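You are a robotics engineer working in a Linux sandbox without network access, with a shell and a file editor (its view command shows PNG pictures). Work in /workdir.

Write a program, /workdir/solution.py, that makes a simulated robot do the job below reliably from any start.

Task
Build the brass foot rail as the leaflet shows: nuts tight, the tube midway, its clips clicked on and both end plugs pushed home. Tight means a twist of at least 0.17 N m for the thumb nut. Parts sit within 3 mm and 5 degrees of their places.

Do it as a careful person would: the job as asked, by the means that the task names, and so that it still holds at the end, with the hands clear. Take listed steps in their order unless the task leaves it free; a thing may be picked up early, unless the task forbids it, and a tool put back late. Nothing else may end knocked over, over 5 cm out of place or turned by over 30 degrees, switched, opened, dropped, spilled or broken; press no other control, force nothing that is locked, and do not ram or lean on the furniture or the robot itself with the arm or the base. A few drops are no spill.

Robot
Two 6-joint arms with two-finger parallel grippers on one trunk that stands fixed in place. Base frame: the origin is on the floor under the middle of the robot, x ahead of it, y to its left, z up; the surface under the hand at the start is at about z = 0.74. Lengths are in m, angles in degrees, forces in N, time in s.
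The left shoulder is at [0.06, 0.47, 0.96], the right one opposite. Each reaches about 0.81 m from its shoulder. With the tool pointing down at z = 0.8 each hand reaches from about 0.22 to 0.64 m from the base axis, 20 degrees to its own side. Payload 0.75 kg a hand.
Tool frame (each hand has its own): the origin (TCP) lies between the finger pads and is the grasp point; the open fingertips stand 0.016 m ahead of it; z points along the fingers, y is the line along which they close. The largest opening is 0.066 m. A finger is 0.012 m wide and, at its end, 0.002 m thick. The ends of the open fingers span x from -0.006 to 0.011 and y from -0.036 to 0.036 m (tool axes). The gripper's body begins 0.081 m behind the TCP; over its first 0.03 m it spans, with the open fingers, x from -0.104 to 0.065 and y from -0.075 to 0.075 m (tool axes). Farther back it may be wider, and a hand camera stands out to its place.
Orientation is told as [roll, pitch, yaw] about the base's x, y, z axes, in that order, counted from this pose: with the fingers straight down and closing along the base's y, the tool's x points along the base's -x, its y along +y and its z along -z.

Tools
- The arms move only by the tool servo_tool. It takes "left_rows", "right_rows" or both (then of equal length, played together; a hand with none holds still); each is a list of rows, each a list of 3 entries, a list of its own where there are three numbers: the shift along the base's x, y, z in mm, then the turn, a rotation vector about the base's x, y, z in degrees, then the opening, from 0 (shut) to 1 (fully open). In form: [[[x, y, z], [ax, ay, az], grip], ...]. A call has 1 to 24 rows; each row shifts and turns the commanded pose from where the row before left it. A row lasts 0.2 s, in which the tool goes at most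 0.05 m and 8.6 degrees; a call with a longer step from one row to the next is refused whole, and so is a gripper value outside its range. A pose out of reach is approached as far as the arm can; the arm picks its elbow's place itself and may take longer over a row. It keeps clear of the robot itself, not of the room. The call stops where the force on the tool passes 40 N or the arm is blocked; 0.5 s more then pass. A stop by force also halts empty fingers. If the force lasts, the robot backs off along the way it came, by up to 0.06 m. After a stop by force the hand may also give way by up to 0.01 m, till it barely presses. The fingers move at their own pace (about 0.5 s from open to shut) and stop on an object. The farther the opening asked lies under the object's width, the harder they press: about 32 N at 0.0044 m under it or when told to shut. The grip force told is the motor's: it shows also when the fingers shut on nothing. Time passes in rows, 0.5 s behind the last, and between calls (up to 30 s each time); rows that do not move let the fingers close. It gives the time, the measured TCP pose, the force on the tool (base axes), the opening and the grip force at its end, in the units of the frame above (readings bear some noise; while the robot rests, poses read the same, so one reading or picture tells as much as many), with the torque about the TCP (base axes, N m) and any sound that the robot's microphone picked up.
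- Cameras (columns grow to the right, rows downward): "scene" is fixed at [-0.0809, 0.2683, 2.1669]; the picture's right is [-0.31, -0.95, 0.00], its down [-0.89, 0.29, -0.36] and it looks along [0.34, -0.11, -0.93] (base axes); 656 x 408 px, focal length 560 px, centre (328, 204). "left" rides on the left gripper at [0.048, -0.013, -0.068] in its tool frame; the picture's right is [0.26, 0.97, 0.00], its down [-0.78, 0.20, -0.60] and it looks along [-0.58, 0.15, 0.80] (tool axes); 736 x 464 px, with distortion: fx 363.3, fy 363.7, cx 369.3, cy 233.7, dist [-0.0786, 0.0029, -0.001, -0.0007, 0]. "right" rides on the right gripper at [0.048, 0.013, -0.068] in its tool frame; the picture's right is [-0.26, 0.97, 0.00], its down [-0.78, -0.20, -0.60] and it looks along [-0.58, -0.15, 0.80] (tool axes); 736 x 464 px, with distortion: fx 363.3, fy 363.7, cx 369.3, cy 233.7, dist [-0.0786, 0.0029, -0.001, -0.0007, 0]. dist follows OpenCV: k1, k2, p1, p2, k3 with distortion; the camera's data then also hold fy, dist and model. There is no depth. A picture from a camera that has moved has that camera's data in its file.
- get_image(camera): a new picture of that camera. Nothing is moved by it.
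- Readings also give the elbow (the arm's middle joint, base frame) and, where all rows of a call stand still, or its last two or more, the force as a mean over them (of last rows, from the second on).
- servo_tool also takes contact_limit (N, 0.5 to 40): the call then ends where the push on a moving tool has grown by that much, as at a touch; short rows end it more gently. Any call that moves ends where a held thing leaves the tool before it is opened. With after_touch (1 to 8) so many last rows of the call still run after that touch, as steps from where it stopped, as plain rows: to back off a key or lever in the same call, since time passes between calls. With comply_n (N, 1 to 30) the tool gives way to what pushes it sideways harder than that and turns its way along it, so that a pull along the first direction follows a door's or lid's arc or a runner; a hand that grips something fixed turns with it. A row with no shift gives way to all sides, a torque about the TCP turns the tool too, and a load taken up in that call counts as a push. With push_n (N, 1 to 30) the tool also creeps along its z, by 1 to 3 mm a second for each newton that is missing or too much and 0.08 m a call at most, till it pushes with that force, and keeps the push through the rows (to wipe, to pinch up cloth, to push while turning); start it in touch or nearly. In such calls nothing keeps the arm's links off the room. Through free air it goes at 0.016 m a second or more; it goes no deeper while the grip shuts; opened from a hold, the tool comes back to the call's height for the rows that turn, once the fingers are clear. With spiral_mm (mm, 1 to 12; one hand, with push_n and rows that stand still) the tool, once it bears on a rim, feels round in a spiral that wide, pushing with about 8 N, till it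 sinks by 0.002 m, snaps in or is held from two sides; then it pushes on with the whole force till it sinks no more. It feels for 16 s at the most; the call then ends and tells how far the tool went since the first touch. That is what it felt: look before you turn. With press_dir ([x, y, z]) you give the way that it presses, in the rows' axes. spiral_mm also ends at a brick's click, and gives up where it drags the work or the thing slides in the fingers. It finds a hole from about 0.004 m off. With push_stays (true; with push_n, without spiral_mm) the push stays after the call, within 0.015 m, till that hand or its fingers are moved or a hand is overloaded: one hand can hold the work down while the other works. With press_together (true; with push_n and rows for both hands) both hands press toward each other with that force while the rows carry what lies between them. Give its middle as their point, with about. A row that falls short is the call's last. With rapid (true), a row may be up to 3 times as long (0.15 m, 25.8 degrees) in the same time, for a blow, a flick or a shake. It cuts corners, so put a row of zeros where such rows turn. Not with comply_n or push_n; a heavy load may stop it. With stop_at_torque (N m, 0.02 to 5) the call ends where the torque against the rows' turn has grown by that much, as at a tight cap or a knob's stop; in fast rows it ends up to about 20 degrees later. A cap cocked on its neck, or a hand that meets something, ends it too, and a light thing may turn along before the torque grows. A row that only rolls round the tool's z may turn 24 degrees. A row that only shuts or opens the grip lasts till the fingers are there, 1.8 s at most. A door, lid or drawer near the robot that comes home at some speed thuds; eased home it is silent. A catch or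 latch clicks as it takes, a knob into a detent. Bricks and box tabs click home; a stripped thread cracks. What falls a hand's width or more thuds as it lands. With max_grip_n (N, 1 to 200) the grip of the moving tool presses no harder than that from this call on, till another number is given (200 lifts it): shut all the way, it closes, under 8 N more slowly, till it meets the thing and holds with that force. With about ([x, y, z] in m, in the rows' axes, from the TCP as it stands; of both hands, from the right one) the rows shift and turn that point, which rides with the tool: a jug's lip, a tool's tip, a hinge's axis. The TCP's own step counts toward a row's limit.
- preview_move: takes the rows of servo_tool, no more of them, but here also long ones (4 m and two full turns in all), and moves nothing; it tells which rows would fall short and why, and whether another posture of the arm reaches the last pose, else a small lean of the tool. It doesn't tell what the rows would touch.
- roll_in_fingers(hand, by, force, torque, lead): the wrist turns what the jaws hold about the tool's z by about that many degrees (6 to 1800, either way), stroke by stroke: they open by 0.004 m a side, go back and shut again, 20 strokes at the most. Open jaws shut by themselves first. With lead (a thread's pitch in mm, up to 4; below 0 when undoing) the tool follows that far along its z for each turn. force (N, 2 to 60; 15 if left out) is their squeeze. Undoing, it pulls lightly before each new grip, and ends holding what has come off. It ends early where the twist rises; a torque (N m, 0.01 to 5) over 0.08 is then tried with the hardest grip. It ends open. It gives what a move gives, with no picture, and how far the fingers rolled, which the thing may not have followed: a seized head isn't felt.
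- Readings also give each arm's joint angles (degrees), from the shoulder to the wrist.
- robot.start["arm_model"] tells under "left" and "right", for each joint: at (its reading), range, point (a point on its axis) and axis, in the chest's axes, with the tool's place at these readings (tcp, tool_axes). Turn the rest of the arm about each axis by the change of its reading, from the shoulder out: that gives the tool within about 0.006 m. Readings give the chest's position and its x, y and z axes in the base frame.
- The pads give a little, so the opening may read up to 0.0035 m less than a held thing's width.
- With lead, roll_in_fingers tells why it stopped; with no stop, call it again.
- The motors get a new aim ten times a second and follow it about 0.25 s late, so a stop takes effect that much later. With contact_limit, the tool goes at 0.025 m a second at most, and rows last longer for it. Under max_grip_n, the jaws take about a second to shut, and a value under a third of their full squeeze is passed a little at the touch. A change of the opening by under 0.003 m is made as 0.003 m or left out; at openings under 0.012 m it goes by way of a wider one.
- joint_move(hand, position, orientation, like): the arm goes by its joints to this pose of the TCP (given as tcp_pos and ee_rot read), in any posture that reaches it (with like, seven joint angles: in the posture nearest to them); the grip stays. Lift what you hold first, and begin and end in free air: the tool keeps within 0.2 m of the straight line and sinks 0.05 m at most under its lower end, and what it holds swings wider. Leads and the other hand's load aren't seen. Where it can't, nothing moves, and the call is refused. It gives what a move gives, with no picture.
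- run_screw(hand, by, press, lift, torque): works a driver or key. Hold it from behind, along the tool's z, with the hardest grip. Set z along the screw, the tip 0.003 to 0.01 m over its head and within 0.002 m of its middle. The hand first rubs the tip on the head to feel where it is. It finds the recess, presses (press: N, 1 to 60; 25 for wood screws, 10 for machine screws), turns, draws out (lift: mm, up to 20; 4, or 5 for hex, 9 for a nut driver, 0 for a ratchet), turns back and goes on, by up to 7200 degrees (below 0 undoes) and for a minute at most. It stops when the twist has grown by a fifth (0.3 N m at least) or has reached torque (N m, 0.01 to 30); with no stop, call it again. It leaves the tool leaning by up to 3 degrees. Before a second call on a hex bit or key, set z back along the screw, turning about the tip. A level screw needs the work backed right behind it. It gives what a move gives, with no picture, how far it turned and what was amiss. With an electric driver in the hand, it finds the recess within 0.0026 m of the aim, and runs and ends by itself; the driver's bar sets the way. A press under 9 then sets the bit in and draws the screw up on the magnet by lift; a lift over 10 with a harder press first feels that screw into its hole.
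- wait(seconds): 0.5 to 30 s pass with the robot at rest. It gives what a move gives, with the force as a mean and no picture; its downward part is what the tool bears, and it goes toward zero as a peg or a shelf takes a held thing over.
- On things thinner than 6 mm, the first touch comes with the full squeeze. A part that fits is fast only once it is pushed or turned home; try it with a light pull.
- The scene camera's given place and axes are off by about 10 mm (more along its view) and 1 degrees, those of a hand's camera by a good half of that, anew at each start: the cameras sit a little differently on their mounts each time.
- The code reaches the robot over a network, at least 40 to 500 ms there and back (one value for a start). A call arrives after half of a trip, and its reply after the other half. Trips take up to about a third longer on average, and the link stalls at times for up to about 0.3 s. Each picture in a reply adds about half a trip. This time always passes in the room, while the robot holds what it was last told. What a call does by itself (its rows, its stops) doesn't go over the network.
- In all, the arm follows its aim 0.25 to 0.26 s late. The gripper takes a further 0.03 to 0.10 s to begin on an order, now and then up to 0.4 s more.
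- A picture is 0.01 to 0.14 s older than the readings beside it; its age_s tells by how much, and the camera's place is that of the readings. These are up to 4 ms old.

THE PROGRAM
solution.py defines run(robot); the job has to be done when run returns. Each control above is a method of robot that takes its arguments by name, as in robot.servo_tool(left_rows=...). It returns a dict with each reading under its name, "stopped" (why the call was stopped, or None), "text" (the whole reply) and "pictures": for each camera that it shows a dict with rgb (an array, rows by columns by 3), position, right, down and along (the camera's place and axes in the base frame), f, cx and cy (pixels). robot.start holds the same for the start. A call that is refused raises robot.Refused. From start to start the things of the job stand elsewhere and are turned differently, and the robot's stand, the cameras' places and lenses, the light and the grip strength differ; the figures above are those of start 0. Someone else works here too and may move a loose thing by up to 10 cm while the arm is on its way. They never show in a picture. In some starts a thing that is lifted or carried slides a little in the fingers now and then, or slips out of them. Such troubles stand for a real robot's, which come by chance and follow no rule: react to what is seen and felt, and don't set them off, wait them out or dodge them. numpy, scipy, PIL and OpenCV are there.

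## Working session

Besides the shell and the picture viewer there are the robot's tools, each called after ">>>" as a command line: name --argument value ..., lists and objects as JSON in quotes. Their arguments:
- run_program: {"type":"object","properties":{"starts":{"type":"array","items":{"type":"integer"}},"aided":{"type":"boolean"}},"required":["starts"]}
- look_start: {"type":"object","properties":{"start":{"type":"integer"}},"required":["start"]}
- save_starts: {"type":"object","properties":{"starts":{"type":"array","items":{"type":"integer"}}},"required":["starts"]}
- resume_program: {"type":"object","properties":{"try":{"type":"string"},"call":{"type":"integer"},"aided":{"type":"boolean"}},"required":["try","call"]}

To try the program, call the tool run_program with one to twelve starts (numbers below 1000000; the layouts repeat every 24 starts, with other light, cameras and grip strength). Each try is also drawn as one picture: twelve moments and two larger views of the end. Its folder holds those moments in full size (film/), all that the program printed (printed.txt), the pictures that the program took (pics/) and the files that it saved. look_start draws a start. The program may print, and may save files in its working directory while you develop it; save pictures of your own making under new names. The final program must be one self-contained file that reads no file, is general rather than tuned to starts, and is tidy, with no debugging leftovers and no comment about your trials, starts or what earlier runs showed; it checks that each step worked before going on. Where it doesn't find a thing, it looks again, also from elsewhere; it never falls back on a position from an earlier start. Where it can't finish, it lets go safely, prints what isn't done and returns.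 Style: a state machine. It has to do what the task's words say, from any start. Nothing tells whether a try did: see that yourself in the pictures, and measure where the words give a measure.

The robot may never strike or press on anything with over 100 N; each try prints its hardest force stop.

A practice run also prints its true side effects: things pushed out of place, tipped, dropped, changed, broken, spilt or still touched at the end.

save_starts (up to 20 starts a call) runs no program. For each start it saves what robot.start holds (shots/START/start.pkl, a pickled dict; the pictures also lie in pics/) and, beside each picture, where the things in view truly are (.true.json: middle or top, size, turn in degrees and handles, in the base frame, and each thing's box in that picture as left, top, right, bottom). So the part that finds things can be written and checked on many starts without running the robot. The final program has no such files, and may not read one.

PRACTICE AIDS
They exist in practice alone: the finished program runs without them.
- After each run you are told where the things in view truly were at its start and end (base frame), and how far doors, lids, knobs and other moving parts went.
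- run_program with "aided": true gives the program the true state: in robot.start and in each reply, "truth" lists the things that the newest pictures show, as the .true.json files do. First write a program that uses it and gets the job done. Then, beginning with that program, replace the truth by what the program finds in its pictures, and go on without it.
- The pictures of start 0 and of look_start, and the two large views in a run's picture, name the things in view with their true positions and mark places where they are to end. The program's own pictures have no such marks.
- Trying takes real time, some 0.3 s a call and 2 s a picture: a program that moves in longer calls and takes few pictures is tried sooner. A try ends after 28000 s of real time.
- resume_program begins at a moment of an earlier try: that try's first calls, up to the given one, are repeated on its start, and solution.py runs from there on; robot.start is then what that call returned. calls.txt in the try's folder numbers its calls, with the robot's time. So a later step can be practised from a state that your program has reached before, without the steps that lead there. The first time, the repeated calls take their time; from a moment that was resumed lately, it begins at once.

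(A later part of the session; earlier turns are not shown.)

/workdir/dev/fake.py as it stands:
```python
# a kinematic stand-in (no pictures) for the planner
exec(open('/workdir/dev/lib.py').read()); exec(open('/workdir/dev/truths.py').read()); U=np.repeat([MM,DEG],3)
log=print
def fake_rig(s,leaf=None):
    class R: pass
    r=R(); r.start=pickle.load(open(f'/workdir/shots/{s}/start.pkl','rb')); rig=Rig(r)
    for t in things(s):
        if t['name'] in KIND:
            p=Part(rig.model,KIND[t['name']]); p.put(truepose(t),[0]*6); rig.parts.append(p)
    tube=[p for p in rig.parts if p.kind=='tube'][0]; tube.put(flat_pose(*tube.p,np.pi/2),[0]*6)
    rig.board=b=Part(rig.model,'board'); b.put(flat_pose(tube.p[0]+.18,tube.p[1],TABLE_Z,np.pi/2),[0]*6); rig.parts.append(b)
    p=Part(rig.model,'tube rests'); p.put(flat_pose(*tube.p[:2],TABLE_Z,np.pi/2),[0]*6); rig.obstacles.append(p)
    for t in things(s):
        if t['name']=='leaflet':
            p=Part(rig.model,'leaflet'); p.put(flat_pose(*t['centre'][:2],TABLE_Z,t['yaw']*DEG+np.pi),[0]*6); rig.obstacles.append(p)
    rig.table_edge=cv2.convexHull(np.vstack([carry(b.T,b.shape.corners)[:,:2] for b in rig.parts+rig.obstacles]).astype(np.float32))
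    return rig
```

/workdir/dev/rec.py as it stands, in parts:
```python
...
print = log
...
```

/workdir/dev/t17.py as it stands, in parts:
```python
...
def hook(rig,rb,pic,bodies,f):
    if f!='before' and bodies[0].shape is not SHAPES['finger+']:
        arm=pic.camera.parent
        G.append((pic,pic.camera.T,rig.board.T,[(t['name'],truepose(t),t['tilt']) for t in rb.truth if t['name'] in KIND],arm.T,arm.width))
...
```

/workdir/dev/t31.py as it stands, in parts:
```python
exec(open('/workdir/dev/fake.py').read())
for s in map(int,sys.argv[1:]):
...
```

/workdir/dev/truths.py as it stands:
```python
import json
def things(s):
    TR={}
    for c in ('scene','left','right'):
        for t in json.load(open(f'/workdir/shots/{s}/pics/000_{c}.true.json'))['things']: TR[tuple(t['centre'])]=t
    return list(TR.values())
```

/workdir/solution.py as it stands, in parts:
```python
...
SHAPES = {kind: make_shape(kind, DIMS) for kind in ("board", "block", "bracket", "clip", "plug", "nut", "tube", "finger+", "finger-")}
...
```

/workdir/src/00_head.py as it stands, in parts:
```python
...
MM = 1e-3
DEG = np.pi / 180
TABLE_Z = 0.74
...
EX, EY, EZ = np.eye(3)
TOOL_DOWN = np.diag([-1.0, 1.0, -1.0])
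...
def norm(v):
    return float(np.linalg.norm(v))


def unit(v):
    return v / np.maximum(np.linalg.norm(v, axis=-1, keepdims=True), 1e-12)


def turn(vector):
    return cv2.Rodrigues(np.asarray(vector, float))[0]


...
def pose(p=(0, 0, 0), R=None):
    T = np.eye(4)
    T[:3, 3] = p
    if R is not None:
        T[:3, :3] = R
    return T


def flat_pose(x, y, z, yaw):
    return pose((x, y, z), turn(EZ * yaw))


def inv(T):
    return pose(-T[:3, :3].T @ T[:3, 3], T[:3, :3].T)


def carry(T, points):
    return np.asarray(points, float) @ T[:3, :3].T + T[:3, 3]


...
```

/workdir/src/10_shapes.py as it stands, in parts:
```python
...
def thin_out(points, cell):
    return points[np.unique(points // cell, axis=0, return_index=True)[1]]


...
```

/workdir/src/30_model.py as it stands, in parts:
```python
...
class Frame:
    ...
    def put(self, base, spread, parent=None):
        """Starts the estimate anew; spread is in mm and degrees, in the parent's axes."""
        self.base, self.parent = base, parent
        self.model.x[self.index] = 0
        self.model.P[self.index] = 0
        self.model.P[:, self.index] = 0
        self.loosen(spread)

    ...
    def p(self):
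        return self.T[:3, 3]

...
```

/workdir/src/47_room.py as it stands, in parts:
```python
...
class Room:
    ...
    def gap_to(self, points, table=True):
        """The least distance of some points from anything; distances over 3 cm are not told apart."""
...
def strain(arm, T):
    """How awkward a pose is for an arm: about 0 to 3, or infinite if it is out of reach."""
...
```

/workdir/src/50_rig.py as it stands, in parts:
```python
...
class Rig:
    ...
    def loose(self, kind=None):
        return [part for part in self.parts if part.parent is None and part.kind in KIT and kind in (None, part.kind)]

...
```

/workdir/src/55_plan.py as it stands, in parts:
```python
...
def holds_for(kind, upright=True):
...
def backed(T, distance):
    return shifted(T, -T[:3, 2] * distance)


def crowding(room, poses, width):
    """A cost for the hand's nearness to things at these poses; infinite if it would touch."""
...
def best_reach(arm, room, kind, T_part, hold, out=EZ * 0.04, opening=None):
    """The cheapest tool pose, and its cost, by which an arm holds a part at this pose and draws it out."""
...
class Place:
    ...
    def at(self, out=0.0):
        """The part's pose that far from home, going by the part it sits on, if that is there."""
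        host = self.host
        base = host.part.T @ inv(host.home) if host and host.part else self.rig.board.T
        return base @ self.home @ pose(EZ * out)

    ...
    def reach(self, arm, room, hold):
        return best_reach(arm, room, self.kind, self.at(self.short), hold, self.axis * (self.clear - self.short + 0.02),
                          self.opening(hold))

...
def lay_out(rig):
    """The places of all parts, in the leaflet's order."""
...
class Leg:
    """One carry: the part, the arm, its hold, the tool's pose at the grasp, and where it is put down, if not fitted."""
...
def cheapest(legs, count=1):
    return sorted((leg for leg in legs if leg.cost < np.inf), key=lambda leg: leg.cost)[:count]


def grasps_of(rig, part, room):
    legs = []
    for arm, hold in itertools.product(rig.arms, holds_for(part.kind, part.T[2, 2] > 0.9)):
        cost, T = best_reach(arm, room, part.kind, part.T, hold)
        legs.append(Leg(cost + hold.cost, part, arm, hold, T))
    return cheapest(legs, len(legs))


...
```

```bash
cd /workdir; python3 - <<'E'
f='/workdir/src/55_plan.py'; s=open(f).read()
a=s.index("def grasps_of")
s=s[:a]+'''def grasps_of(rig, part, room, T_part=None, arms=None):
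    """All ways to pick a part up, the cheapest first."""
    T_part, legs = part.T if T_part is None else T_part, []
    for arm, hold in itertools.product(arms or rig.arms, holds_for(part.kind, T_part[2, 2] > 0.9)):
        cost, T = best_reach(arm, room, part.kind, T_part, hold)
        legs.append(Leg(cost + hold.cost, part, arm, hold, T))
    return cheapest(legs, len(legs))


def plan_leg(rig, place):
    """The next carry that brings some loose part toward a place, or None."""
    grasps = [leg for part in rig.loose(place.kind) for leg in grasps_of(rig, part, rig.room(part))]
    endings = {}

    def ending(arm, hold):
        key = arm, hold.tool.tobytes()
        if key not in endings:
            endings[key] = place.reach(arm, rig.room(), hold)[0] + hold.cost
        return endings[key]

    legs = cheapest(Leg(leg.cost + ending(leg.arm, leg.hold), leg.part, leg.arm, leg.hold, leg.grasp) for leg in grasps)
    if not legs or legs[0].cost > 6:
        takers = cheapest((Leg(ending(arm, hold), None, arm, hold) for arm in rig.arms for hold in holds_for(place.kind)), 60)
        for part in rig.loose(place.kind):
            legs += plan_relay(rig, [leg for leg in grasps if leg.part is part], takers, rig.room(part), 0.0115)
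    return (cheapest(legs) or [None])[0]


def plan_relay(rig, grasps, takers, later_room, margin):
    """The best carry, if any, that puts a part down where one of the takers can pick it up."""
    grasps = [leg for leg in grasps if abs(leg.hold.lean) < 55]
    if not grasps or not takers:
        return []
    part, relays = grasps[0].part, []
    room = rig.room(part)

    def least(legs, room, rest):
        best = np.inf, None
        for leg in legs:
            if leg.cost < best[0]:
                best = min(best, (leg.cost + best_reach(leg.arm, room, part.kind, rest, leg.hold)[0], leg), key=lambda pair: pair[0])
        return best

    for rest in resting_places(rig, part, [room, later_room], margin, grasps[0].arm, takers[0].arm):
        cost, leg = least(grasps, room, rest)
        if leg is not None:
            relays += cheapest([Leg(3 + cost + least(takers, later_room, rest)[0], part, leg.arm, leg.hold, leg.grasp, rest)])
        if len(relays) >= 15:
            break
    return cheapest(relays)


def surely_table(rig, point):
    return cv2.pointPolygonTest(rig.table_edge, (float(point[0]), float(point[1])), True) > 0.012


def footprint(part):
    return thin_out(part.shape.hull * [1, 1, 0], 4 * MM) + EZ * 0.012


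def resting_places(rig, part, rooms, margin, giver, taker):
    """Free poses on the table or the board's middle, those first that both arms reach best."""
    spots = [np.array([x, y, TABLE_Z]) for x in np.arange(0.25, 0.66, 0.02) for y in np.arange(-0.48, 0.49, 0.03)]
    spots = [spot for spot in spots if surely_table(rig, spot)] + [carry(rig.board.T, (0, y, BOARD_TOP)) for y in (-0.02, 0.02)]

    def awkwardness(spot):
        far = [norm((spot - arm.linkage.shoulder)[:2]) for arm in (giver, taker)]
        return sum(((d - 0.45) / 0.15) ** 2 for d in far) + 0.2 * norm(spot - part.p)

    points, count = footprint(part), 0
    for spot in sorted(spots, key=awkwardness):
        for yaw in (0,) if part.kind in ROUND else range(0, 180, 30):
            rest = flat_pose(*spot, yaw * DEG)
            if all(room.gap_to(carry(rest, points), table=False) > margin for room in rooms):
                count += 1
                yield rest
        if count > 250:
            return


def room_for(rig, places, part):
    """The room as it will be at a part's turn, when the places of the kinds before it are filled."""
    earlier = list(itertools.takewhile(lambda place: place.kind != part.kind, places))
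    room = rig.room(part, *[other for place in earlier for other in rig.loose(place.kind)])
    room.bodies += [(SHAPES[place.kind], inv(place.at())) for place in earlier]
    return room


# ---------------------------------------------------------------- drawing parts nearer

FINGERTIP = np.array([-1, 0, 16.5]) * MM
HOLES = {"nut": [(0, 0, 0.012)], "block": [(s * 0.05, 0, 0.0181) for s in BOTH], "bracket": [(s * 0.05, 0, 0.0047) for s in BOTH]}


class Drag:
    """Drawing a part over the table by the shut fingertips' corner, set in one of its holes."""

    def __init__(self, cost, part, arm, hole, R, shift, end):
        self.cost, self.part, self.arm, self.hole, self.R, self.shift, self.end = cost, part, arm, hole, R, shift, end


def hook_pose(point, R):
    return pose(point - EZ * 2 * MM - R @ FINGERTIP, R)


def hook_cost(arm, room, T):
    cost = strain(arm, T)
    return cost if cost == np.inf else cost + crowding(room, [T], 0)


def trailed(T, hole, step):
    """A part's pose after its hole is drawn on by a small step; the rest of it trails behind."""
    point = carry(T, hole)
    swing = np.cross(unit((point - T[:3, 3]) * [1, 1, 0]), step) / 0.08 * (hole[0] != 0)
    return pose(point + step, turn(swing)) @ pose(-point) @ T


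def plan_drag(rig, part):
    """The best way to draw an upright part to where it can be picked up, or None."""
    room, points, drags = rig.room(part), footprint(part), []
    least_gap = min(room.gap_to(carry(part.T, points), False) - MM, 4 * MM)
    for arm, hole in itertools.product(rig.arms, HOLES.get(part.kind, ()) if part.T[2, 2] > 0.9 else ()):
        start = carry(part.T, hole)
        bearing = np.arctan2(*(start - arm.linkage.shoulder)[1::-1])
        turns = [turn(EZ * (bearing + a * DEG)) @ TOOL_DOWN @ turn(-EY * lean * DEG)
                 for a in range(-45, 46, 15) for lean in (24, 32, 38, 43, 48)]
        costs = [hook_cost(arm, room, hook_pose(start, R)) + 0.3 * strain(arm, backed(hook_pose(start, R), 0.055)) for R in turns]
        hooks = [(costs[i], turns[i]) for i in np.argsort(costs)[:8] if costs[i] < np.inf]
        for heading in np.arange(0, 360, 22.5) * DEG if hooks else ():
            T, usable, step = part.T, hooks, turn(EZ * heading) @ EX * 0.01
            for count in range(1, 24):
                T = trailed(T, hole, step)
                usable = [(max(cost, hook_cost(arm, room, hook_pose(carry(T, hole), R))), R) for cost, R in usable]
                usable = [(cost, R) for cost, R in usable if cost < np.inf]
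                if not usable or room.gap_to(carry(T, points), False) < least_gap or not surely_table(rig, T[:3, 3] - step * 2):
                    break
                cost, R = min(usable, key=lambda hook: hook[0])
                if count in (2, 4, 7, 10, 14, 18, 23) and cost + 0.1 * count < min([d.cost for d in drags] + [np.inf]):
                    drags += [Drag(cost + 0.1 * count + leg.cost, part, arm, hole, R, step * count, T)
                              for leg in grasps_of(rig, part, room, T, [arm])[:1]]
    return (cheapest(drags) or [None])[0]


def plan_clearing(rig, places):
    """A carry or a drag that brings a part out of where the rail would stand in the way of picking it up."""
    blocked = []
    for part in rig.loose():
        if part.kind != "tube" and part.T[2, 2] > 0.9:
            later = room_for(rig, places, part)
            cost = min([leg.cost for leg in grasps_of(rig, part, later)] + [np.inf])
            if cost > 4:
                grasps = grasps_of(rig, part, rig.room(part))
                blocked.append((grasps[0].cost if grasps else np.inf, cost, part, grasps, later))
    for now, cost, part, grasps, later in sorted(blocked, key=lambda entry: entry[0]):
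        drag = plan_drag(rig, part) if now > 5.5 else None
        if drag is not None and drag.cost < now + 2:
            return drag
        if now < cost - 1:
            takers = [Leg(hold.cost, None, grasps[0].arm, hold) for hold in holds_for(part.kind)]
            for leg in plan_relay(rig, grasps, cheapest(takers, 15), later, 0.029):
                return leg
    return None
'''
open(f,'w').write(s)
E
cat > dev/t30.py <<'E'
exec(open('/workdir/dev/fake.py').read())
for s in map(int,sys.argv[1:]):
    rig=fake_rig(s); out=f'{s:2d} ({rig.board.p[0]:.2f},{rig.board.p[1]:+.2f})'; t0=time.time(); places=lay_out(rig)
    for i in range(8):
        m=plan_clearing(rig,places)
        if m is None: break
        if isinstance(m,Drag): out+=f' [DRAG {m.part.kind} {(m.shift[:2]*1e3).round()} {m.cost:.1f}]'; m.part.put(m.end,[0]*6)
        else: out+=f' [MOVE {m.part.kind} {m.hold.lean}/{m.cost-3:.1f}]'; m.part.put(m.rest,[0]*6)
    for place in places:
        if place.kind=='tube': part=rig.loose('tube')[0]
        else:
            out+=' '+place.kind[:2]+':'
            for i in range(4):
                leg=plan_leg(rig,place)
                if leg is None: out+='NONE'; part=(rig.loose(place.kind)+[None])[0]; break
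                out+=f'{leg.arm.name[0]}{leg.hold.lean}/{leg.cost:.0f}'; part=leg.part
                if leg.rest is None: break
                out+='>'; part.put(leg.rest,[0]*6)
        if part: part.put(place.home,[0]*6,rig.board); place.part=part
    print(out,f't{time.time()-t0:.0f}',flush=True)
E
(python3 dev/t30.py 0 1 2 3 4 5 6 7 8 9 10 11 > /tmp/o1 2>&1 &  python3 dev/t30.py 12 13 14 15 16 17 18 19 20 21 22 23 > /tmp/o2 2>&1; wait); cat /tmp/o1 /tmp/o2 | sed -E 's/ (nu|br|pl|cl):[lr]-?[0-9]+\/[0-3]( |$)/ /g; s/ (nu|br|pl|cl):[lr]-?[0-9]+\/[0-3]( |$)/ /g'
```

```text
 0 (0.51,+0.07) bl:l33/6 bl:l0/3 br:r-24/4>l0/0 nu:r-33/4>l0/0 cl:l0/4>r-24/1 pl:r0/3>l0/0 t16
 1 (0.51,-0.13) [DRAG block [-49.  49.] 1.0] bl:l0/5>r33/3 bl:l33/2 br:r0/5>r33/2 nu:l24/1 cl:l0/4>r0/1 pl:r-24/4>l0/0 t31
 2 (0.51,+0.07) [MOVE plug 33/1.1] bl:l40/5 bl:l0/1 br:r-40/5>l-12/1 nu:NONE cl:l-12/4>r-24/1 pl:r0/3>l0/0 t20
 3 (0.51,+0.07) bl:l40/5 bl:l24/2 br:r0/5>l33/2 nu:l12/3 cl:l0/4>r-24/1 pl:r0/3>l0/0 t14
 4 (0.56,+0.02) [MOVE nut -33/3.7] bl:l24/10>r40/6 bl:l12/1 br:NONE nu:NONE pl:l46/6 t26
 5 (0.51,+0.07) bl:l40/5 bl:l0/0 br:r-40/5>l-12/1 nu:l-24/3 cl:l-12/4>r-24/1 pl:r12/5>l0/0 t18
 6 (0.56,+0.02) bl:l33/9>r12/3 bl:l12/1 br:r33/4>l-12/0 nu:NONE cl:l0/4>r-24/1 pl:r-24/4>l-12/0 t21
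 7 (0.56,-0.08) bl:l24/5>r-24/2 bl:l33/3 br:r0/4>l-33/1 nu:r0/3>l-24/1 cl:l40/5>r-12/1 cl:l24/6 pl:r-12/4>l-12/1 t19
 8 (0.51,+0.07) [MOVE plug -24/0.4] [DRAG block [-49.  49.] 0.9] bl:l40/5 bl:l0/1 br:r12/3>l0/0 nu:r0/3>l-12/0 cl:l0/4>r-24/1 pl:r0/3>l0/0 t30
 9 (0.46,+0.02) bl:l40/5 bl:l0/1 br:r-24/3>l-12/0 nu:r0/3>l0/0 cl:l0/4>r0/1 pl:r0/3>l0/0 t20
10 (0.61,-0.03) [MOVE plug 33/1.1] bl:NONE bl:l40/5 br:NONE nu:l40/4 cl:l-33/5>r33/2 cl:l46/4 pl:r0/4>l-12/1 t24
11 (0.51,+0.12) bl:l33/3 bl:l-12/1 br:r-12/3>l-12/0 nu:l-12/3>r-12/0 cl:l33/3 pl:r40/5>l0/0 t27
12 (0.51,-0.13) bl:r24/6 bl:l24/3 nu:r0/0 nu:r0/3>l-12/0 cl:l0/4>r0/1 pl:r0/4>l0/0 t17
13 (0.56,+0.07) [MOVE nut 24/3.1] bl:l0/6>r-33/3 bl:l0/1 br:r0/3>l-12/0 nu:r0/3>l0/0 cl:l0/4>r33/2 pl:r-24/4>l-12/0 t30
14 (0.51,+0.07) bl:l40/5 bl:l0/2 br:r0/3>l0/0 nu:l12/2 cl:l-12/4>r-24/1 pl:r-12/3>l0/0 t12
15 (0.56,+0.07) bl:l-33/6>r33/3 bl:l0/1 br:r0/3>l-12/0 nu:l-12/0 cl:l0/4>r33/2 pl:r-12/4>l-12/0 t24
16 (0.51,+0.07) bl:l33/5 bl:l0/1 br:r-33/5>l-12/1 nu:l0/1 cl:l0/4>r-24/1 pl:r0/3>l0/0 t16
17 (0.51,+0.07) [MOVE nut -12/0.2] bl:l40/5 bl:l0/1 br:r0/4>l-24/1 nu:l0/0 cl:l0/4>r-24/1 pl:r-46/6>l0/0 t17
18 (0.51,-0.13) [DRAG block [-65.  27.] 1.4] [DRAG bracket [-28. -28.] 0.6] bl:l0/5>r33/3 bl:l33/2 nu:r-12/1 nu:r-33/6>l-12/0 cl:l0/4>r0/1 pl:r0/3>l0/0 t31
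19 (0.61,-0.03) [MOVE plug 51/3.6] bl:NONE bl:l0/8>l40/5 br:r33/5>l-33/1 nu:r-40/4 nu:l40/5 cl:l0/5>r33/2 cl:l24/4 pl:r0/4>l-12/1 t19
20 (0.51,+0.07) [MOVE plug -33/1.0] bl:l40/5 bl:l0/1 br:r0/3>l0/0 nu:r-33/4>l0/0 cl:l0/4>r-24/1 pl:r0/3>l0/0 t22
21 (0.51,+0.07) [MOVE plug 40/1.1] bl:l40/5 bl:l0/1 br:r-40/5>l-12/1 nu:l-40/4 cl:l0/4>r-24/1 pl:r-12/3>l0/0 t17
22 (0.51,+0.07) [MOVE plug -40/2.4] bl:l33/5 bl:l0/1 br:r-12/5>l33/2 nu:l0/0 cl:l0/4>r-24/1 pl:r-33/5>l0/0 t21
23 (0.51,+0.07) [DRAG nut [ 15. -37.] 6.7] [MOVE nut 33/3.5] bl:l40/5 bl:l-24/2 br:r12/3>l0/0 nu:r-12/3>l-12/0 cl:l0/4>r-24/1 pl:r-12/3>l0/0 t32
```

```bash
cd /workdir && ls -la . src dev && wc -l src/*.py
```

```text
.:
total 120
drwxr-xr-x  9 agent agent  4096 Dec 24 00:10 .
drwxr-xr-x 22 root  root   4096 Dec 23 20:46 ..
drwxr-xr-x  2 agent agent  4096 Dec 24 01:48 dev
drwxr-xr-x  2 agent agent  4096 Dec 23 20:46 pics
drwxr-xr-x 44 agent agent  4096 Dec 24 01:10 runs
drwxr-xr-x 26 agent agent  4096 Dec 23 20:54 shots
-rw-r--r--  1 agent agent 74159 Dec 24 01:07 solution.py
drwxr-xr-x  2 agent agent  4096 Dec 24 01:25 src
drwxr-xr-x  3 agent agent  4096 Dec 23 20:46 start0
drwxr-xr-x  2 agent agent  4096 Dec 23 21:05 v

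dev:
total 1064
drwxr-xr-x 2 agent agent   4096 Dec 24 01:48 .
drwxr-xr-x 9 agent agent   4096 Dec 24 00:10 ..
-rw-r--r-- 1 agent agent   4265 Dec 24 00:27 aided.py
-rw-r--r-- 1 agent agent   1221 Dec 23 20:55 base0.py
-rw-r--r-- 1 agent agent   4002 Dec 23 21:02 base1.py
-rw-r--r-- 1 agent agent   4010 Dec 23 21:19 boards.pkl
-rw-r--r-- 1 agent agent    547 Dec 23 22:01 build.py
-rw-r--r-- 1 agent agent 414499 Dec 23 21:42 cal.pkl
-rw-r--r-- 1 agent agent    720 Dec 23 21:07 col.py
-rw-r--r-- 1 agent agent     43 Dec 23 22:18 e0.py
-rw-r--r-- 1 agent agent   1585 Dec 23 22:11 e1.py
-rw-r--r-- 1 agent agent   1465 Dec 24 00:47 e10.py
-rw-r--r-- 1 agent agent   1753 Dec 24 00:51 e11.py
-rw-r--r-- 1 agent agent   1796 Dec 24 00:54 e12.py
-rw-r--r-- 1 agent agent   3360 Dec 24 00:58 e13.py
-rw-r--r-- 1 agent agent   3525 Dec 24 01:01 e14.py
-rw-r--r-- 1 agent agent   1133 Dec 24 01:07 e15.py
-rw-r--r-- 1 agent agent   2069 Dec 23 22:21 e2.py
-rw-r--r-- 1 agent agent   1559 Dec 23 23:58 e3.py
-rw-r--r-- 1 agent agent   1119 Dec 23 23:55 e4.py
-rw-r--r-- 1 agent agent   1339 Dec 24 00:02 e5.py
-rw-r--r-- 1 agent agent   3581 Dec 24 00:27 e6.py
-rw-r--r-- 1 agent agent   1655 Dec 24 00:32 e7.py
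-rw-r--r-- 1 agent agent   3706 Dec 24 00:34 e8.py
-rw-r--r-- 1 agent agent   3852 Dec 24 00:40 e9.py
-rw-r--r-- 1 agent agent   3519 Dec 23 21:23 e_cal.py
-rw-r--r-- 1 agent agent   1744 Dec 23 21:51 e_step.py
-rw-r--r-- 1 agent agent   1128 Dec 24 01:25 fake.py
-rw-r--r-- 1 agent agent    775 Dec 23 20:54 lay.py
-rw-r--r-- 1 agent agent   2760 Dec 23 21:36 lib.py
-rw-r--r-- 1 agent agent    614 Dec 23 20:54 mont.py
-rw-r--r-- 1 agent agent   4232 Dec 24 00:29 old_60_carry.py
-rw-r--r-- 1 agent agent    762 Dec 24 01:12 pics.py
-rw-r--r-- 1 agent agent   1177 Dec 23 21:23 rec.py
-rw-r--r-- 1 agent agent   1695 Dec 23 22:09 replay.py
-rw-r--r-- 1 agent agent 357307 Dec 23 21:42 servo.pkl
-rw-r--r-- 1 agent agent   2143 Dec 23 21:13 shapefit.py
-rw-r--r-- 1 agent agent   4376 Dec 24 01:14 sim.py
-rw-r--r-- 1 agent agent    221 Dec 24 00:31 st.py
-rw-r--r-- 1 agent agent    996 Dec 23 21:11 t1.py
-rw-r--r-- 1 agent agent    886 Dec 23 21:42 t10.py
-rw-r--r-- 1 agent agent   1510 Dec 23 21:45 t11.py
-rw-r--r-- 1 agent agent    952 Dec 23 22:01 t12.py
-rw-r--r-- 1 agent agent    570 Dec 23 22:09 t13.py
-rw-r--r-- 1 agent agent    500 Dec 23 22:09 t14.py
-rw-r--r-- 1 agent agent    543 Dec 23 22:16 t15.py
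-rw-r--r-- 1 agent agent   2016 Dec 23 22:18 t16.py
-rw-r--r-- 1 agent agent   2050 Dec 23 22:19 t17.py
-rw-r--r-- 1 agent agent    797 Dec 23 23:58 t18.py
-rw-r--r-- 1 agent agent   1512 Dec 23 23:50 t19.py
-rw-r--r-- 1 agent agent   1621 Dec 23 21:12 t2.py
-rw-r--r-- 1 agent agent   1180 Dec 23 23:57 t20.py
-rw-r--r-- 1 agent agent   1902 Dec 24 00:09 t21.py
-rw-r--r-- 1 agent agent   1194 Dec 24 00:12 t22.py
-rw-r--r-- 1 agent agent    227 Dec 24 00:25 t23.py
-rw-r--r-- 1 agent agent    717 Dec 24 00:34 t24.py
-rw-r--r-- 1 agent agent    767 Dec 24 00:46 t25.py
-rw-r--r-- 1 agent agent    421 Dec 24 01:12 t26.py
-rw-r--r-- 1 agent agent   1875 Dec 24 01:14 t27.py
-rw-r--r-- 1 agent agent   1985 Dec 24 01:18 t28.py
-rw-r--r-- 1 agent agent    516 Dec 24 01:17 t29.py
-rw-r--r-- 1 agent agent    865 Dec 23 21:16 t3.py
-rw-r--r-- 1 agent agent   1105 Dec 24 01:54 t30.py
-rw-r--r-- 1 agent agent   1015 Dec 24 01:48 t31.py
-rw-r--r-- 1 agent agent   1479 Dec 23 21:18 t4.py
-rw-r--r-- 1 agent agent   1484 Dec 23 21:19 t5.py
-rw-r--r-- 1 agent agent   2038 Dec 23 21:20 t6.py
-rw-r--r-- 1 agent agent   1717 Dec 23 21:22 t6b.py
-rw-r--r-- 1 agent agent  11198 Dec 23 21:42 t7.out
-rw-r--r-- 1 agent agent   2492 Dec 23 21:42 t7.py
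-rw-r--r-- 1 agent agent   3120 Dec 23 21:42 t8.py
-rw-r--r-- 1 agent agent    535 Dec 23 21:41 t9.py
-rw-r--r-- 1 agent agent    220 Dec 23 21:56 truths.py

src:
total 108
drwxr-xr-x 2 agent agent  4096 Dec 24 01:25 .
drwxr-xr-x 9 agent agent  4096 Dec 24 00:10 ..
-rw-r--r-- 1 agent agent  1703 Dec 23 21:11 00_head.py
-rw-r--r-- 1 agent agent  5805 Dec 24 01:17 10_shapes.py
-rw-r--r-- 1 agent agent  3515 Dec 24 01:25 12_kit.py
-rw-r--r-- 1 agent agent  6735 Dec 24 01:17 20_picture.py
-rw-r--r-- 1 agent agent 11866 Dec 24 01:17 30_model.py
-rw-r--r-- 1 agent agent  6274 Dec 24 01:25 35_find.py
-rw-r--r-- 1 agent agent  2336 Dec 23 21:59 40_kin.py
-rw-r--r-- 1 agent agent  6442 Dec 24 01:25 45_arm.py
-rw-r--r-- 1 agent agent  3472 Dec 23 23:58 47_room.py
-rw-r--r-- 1 agent agent 10968 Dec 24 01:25 50_rig.py
-rw-r--r-- 1 agent agent  7361 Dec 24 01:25 52_survey.py
-rw-r--r-- 1 agent agent 13394 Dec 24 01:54 55_plan.py
-rw-r--r-- 1 agent agent  2191 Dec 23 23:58 70_nuts.py
   78 src/00_head.py
  121 src/10_shapes.py
   72 src/12_kit.py
  113 src/20_picture.py
  235 src/30_model.py
  118 src/35_find.py
   52 src/40_kin.py
  136 src/45_arm.py
   75 src/47_room.py
  211 src/50_rig.py
  139 src/52_survey.py
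  281 src/55_plan.py
   44 src/70_nuts.py
 1675 total
```

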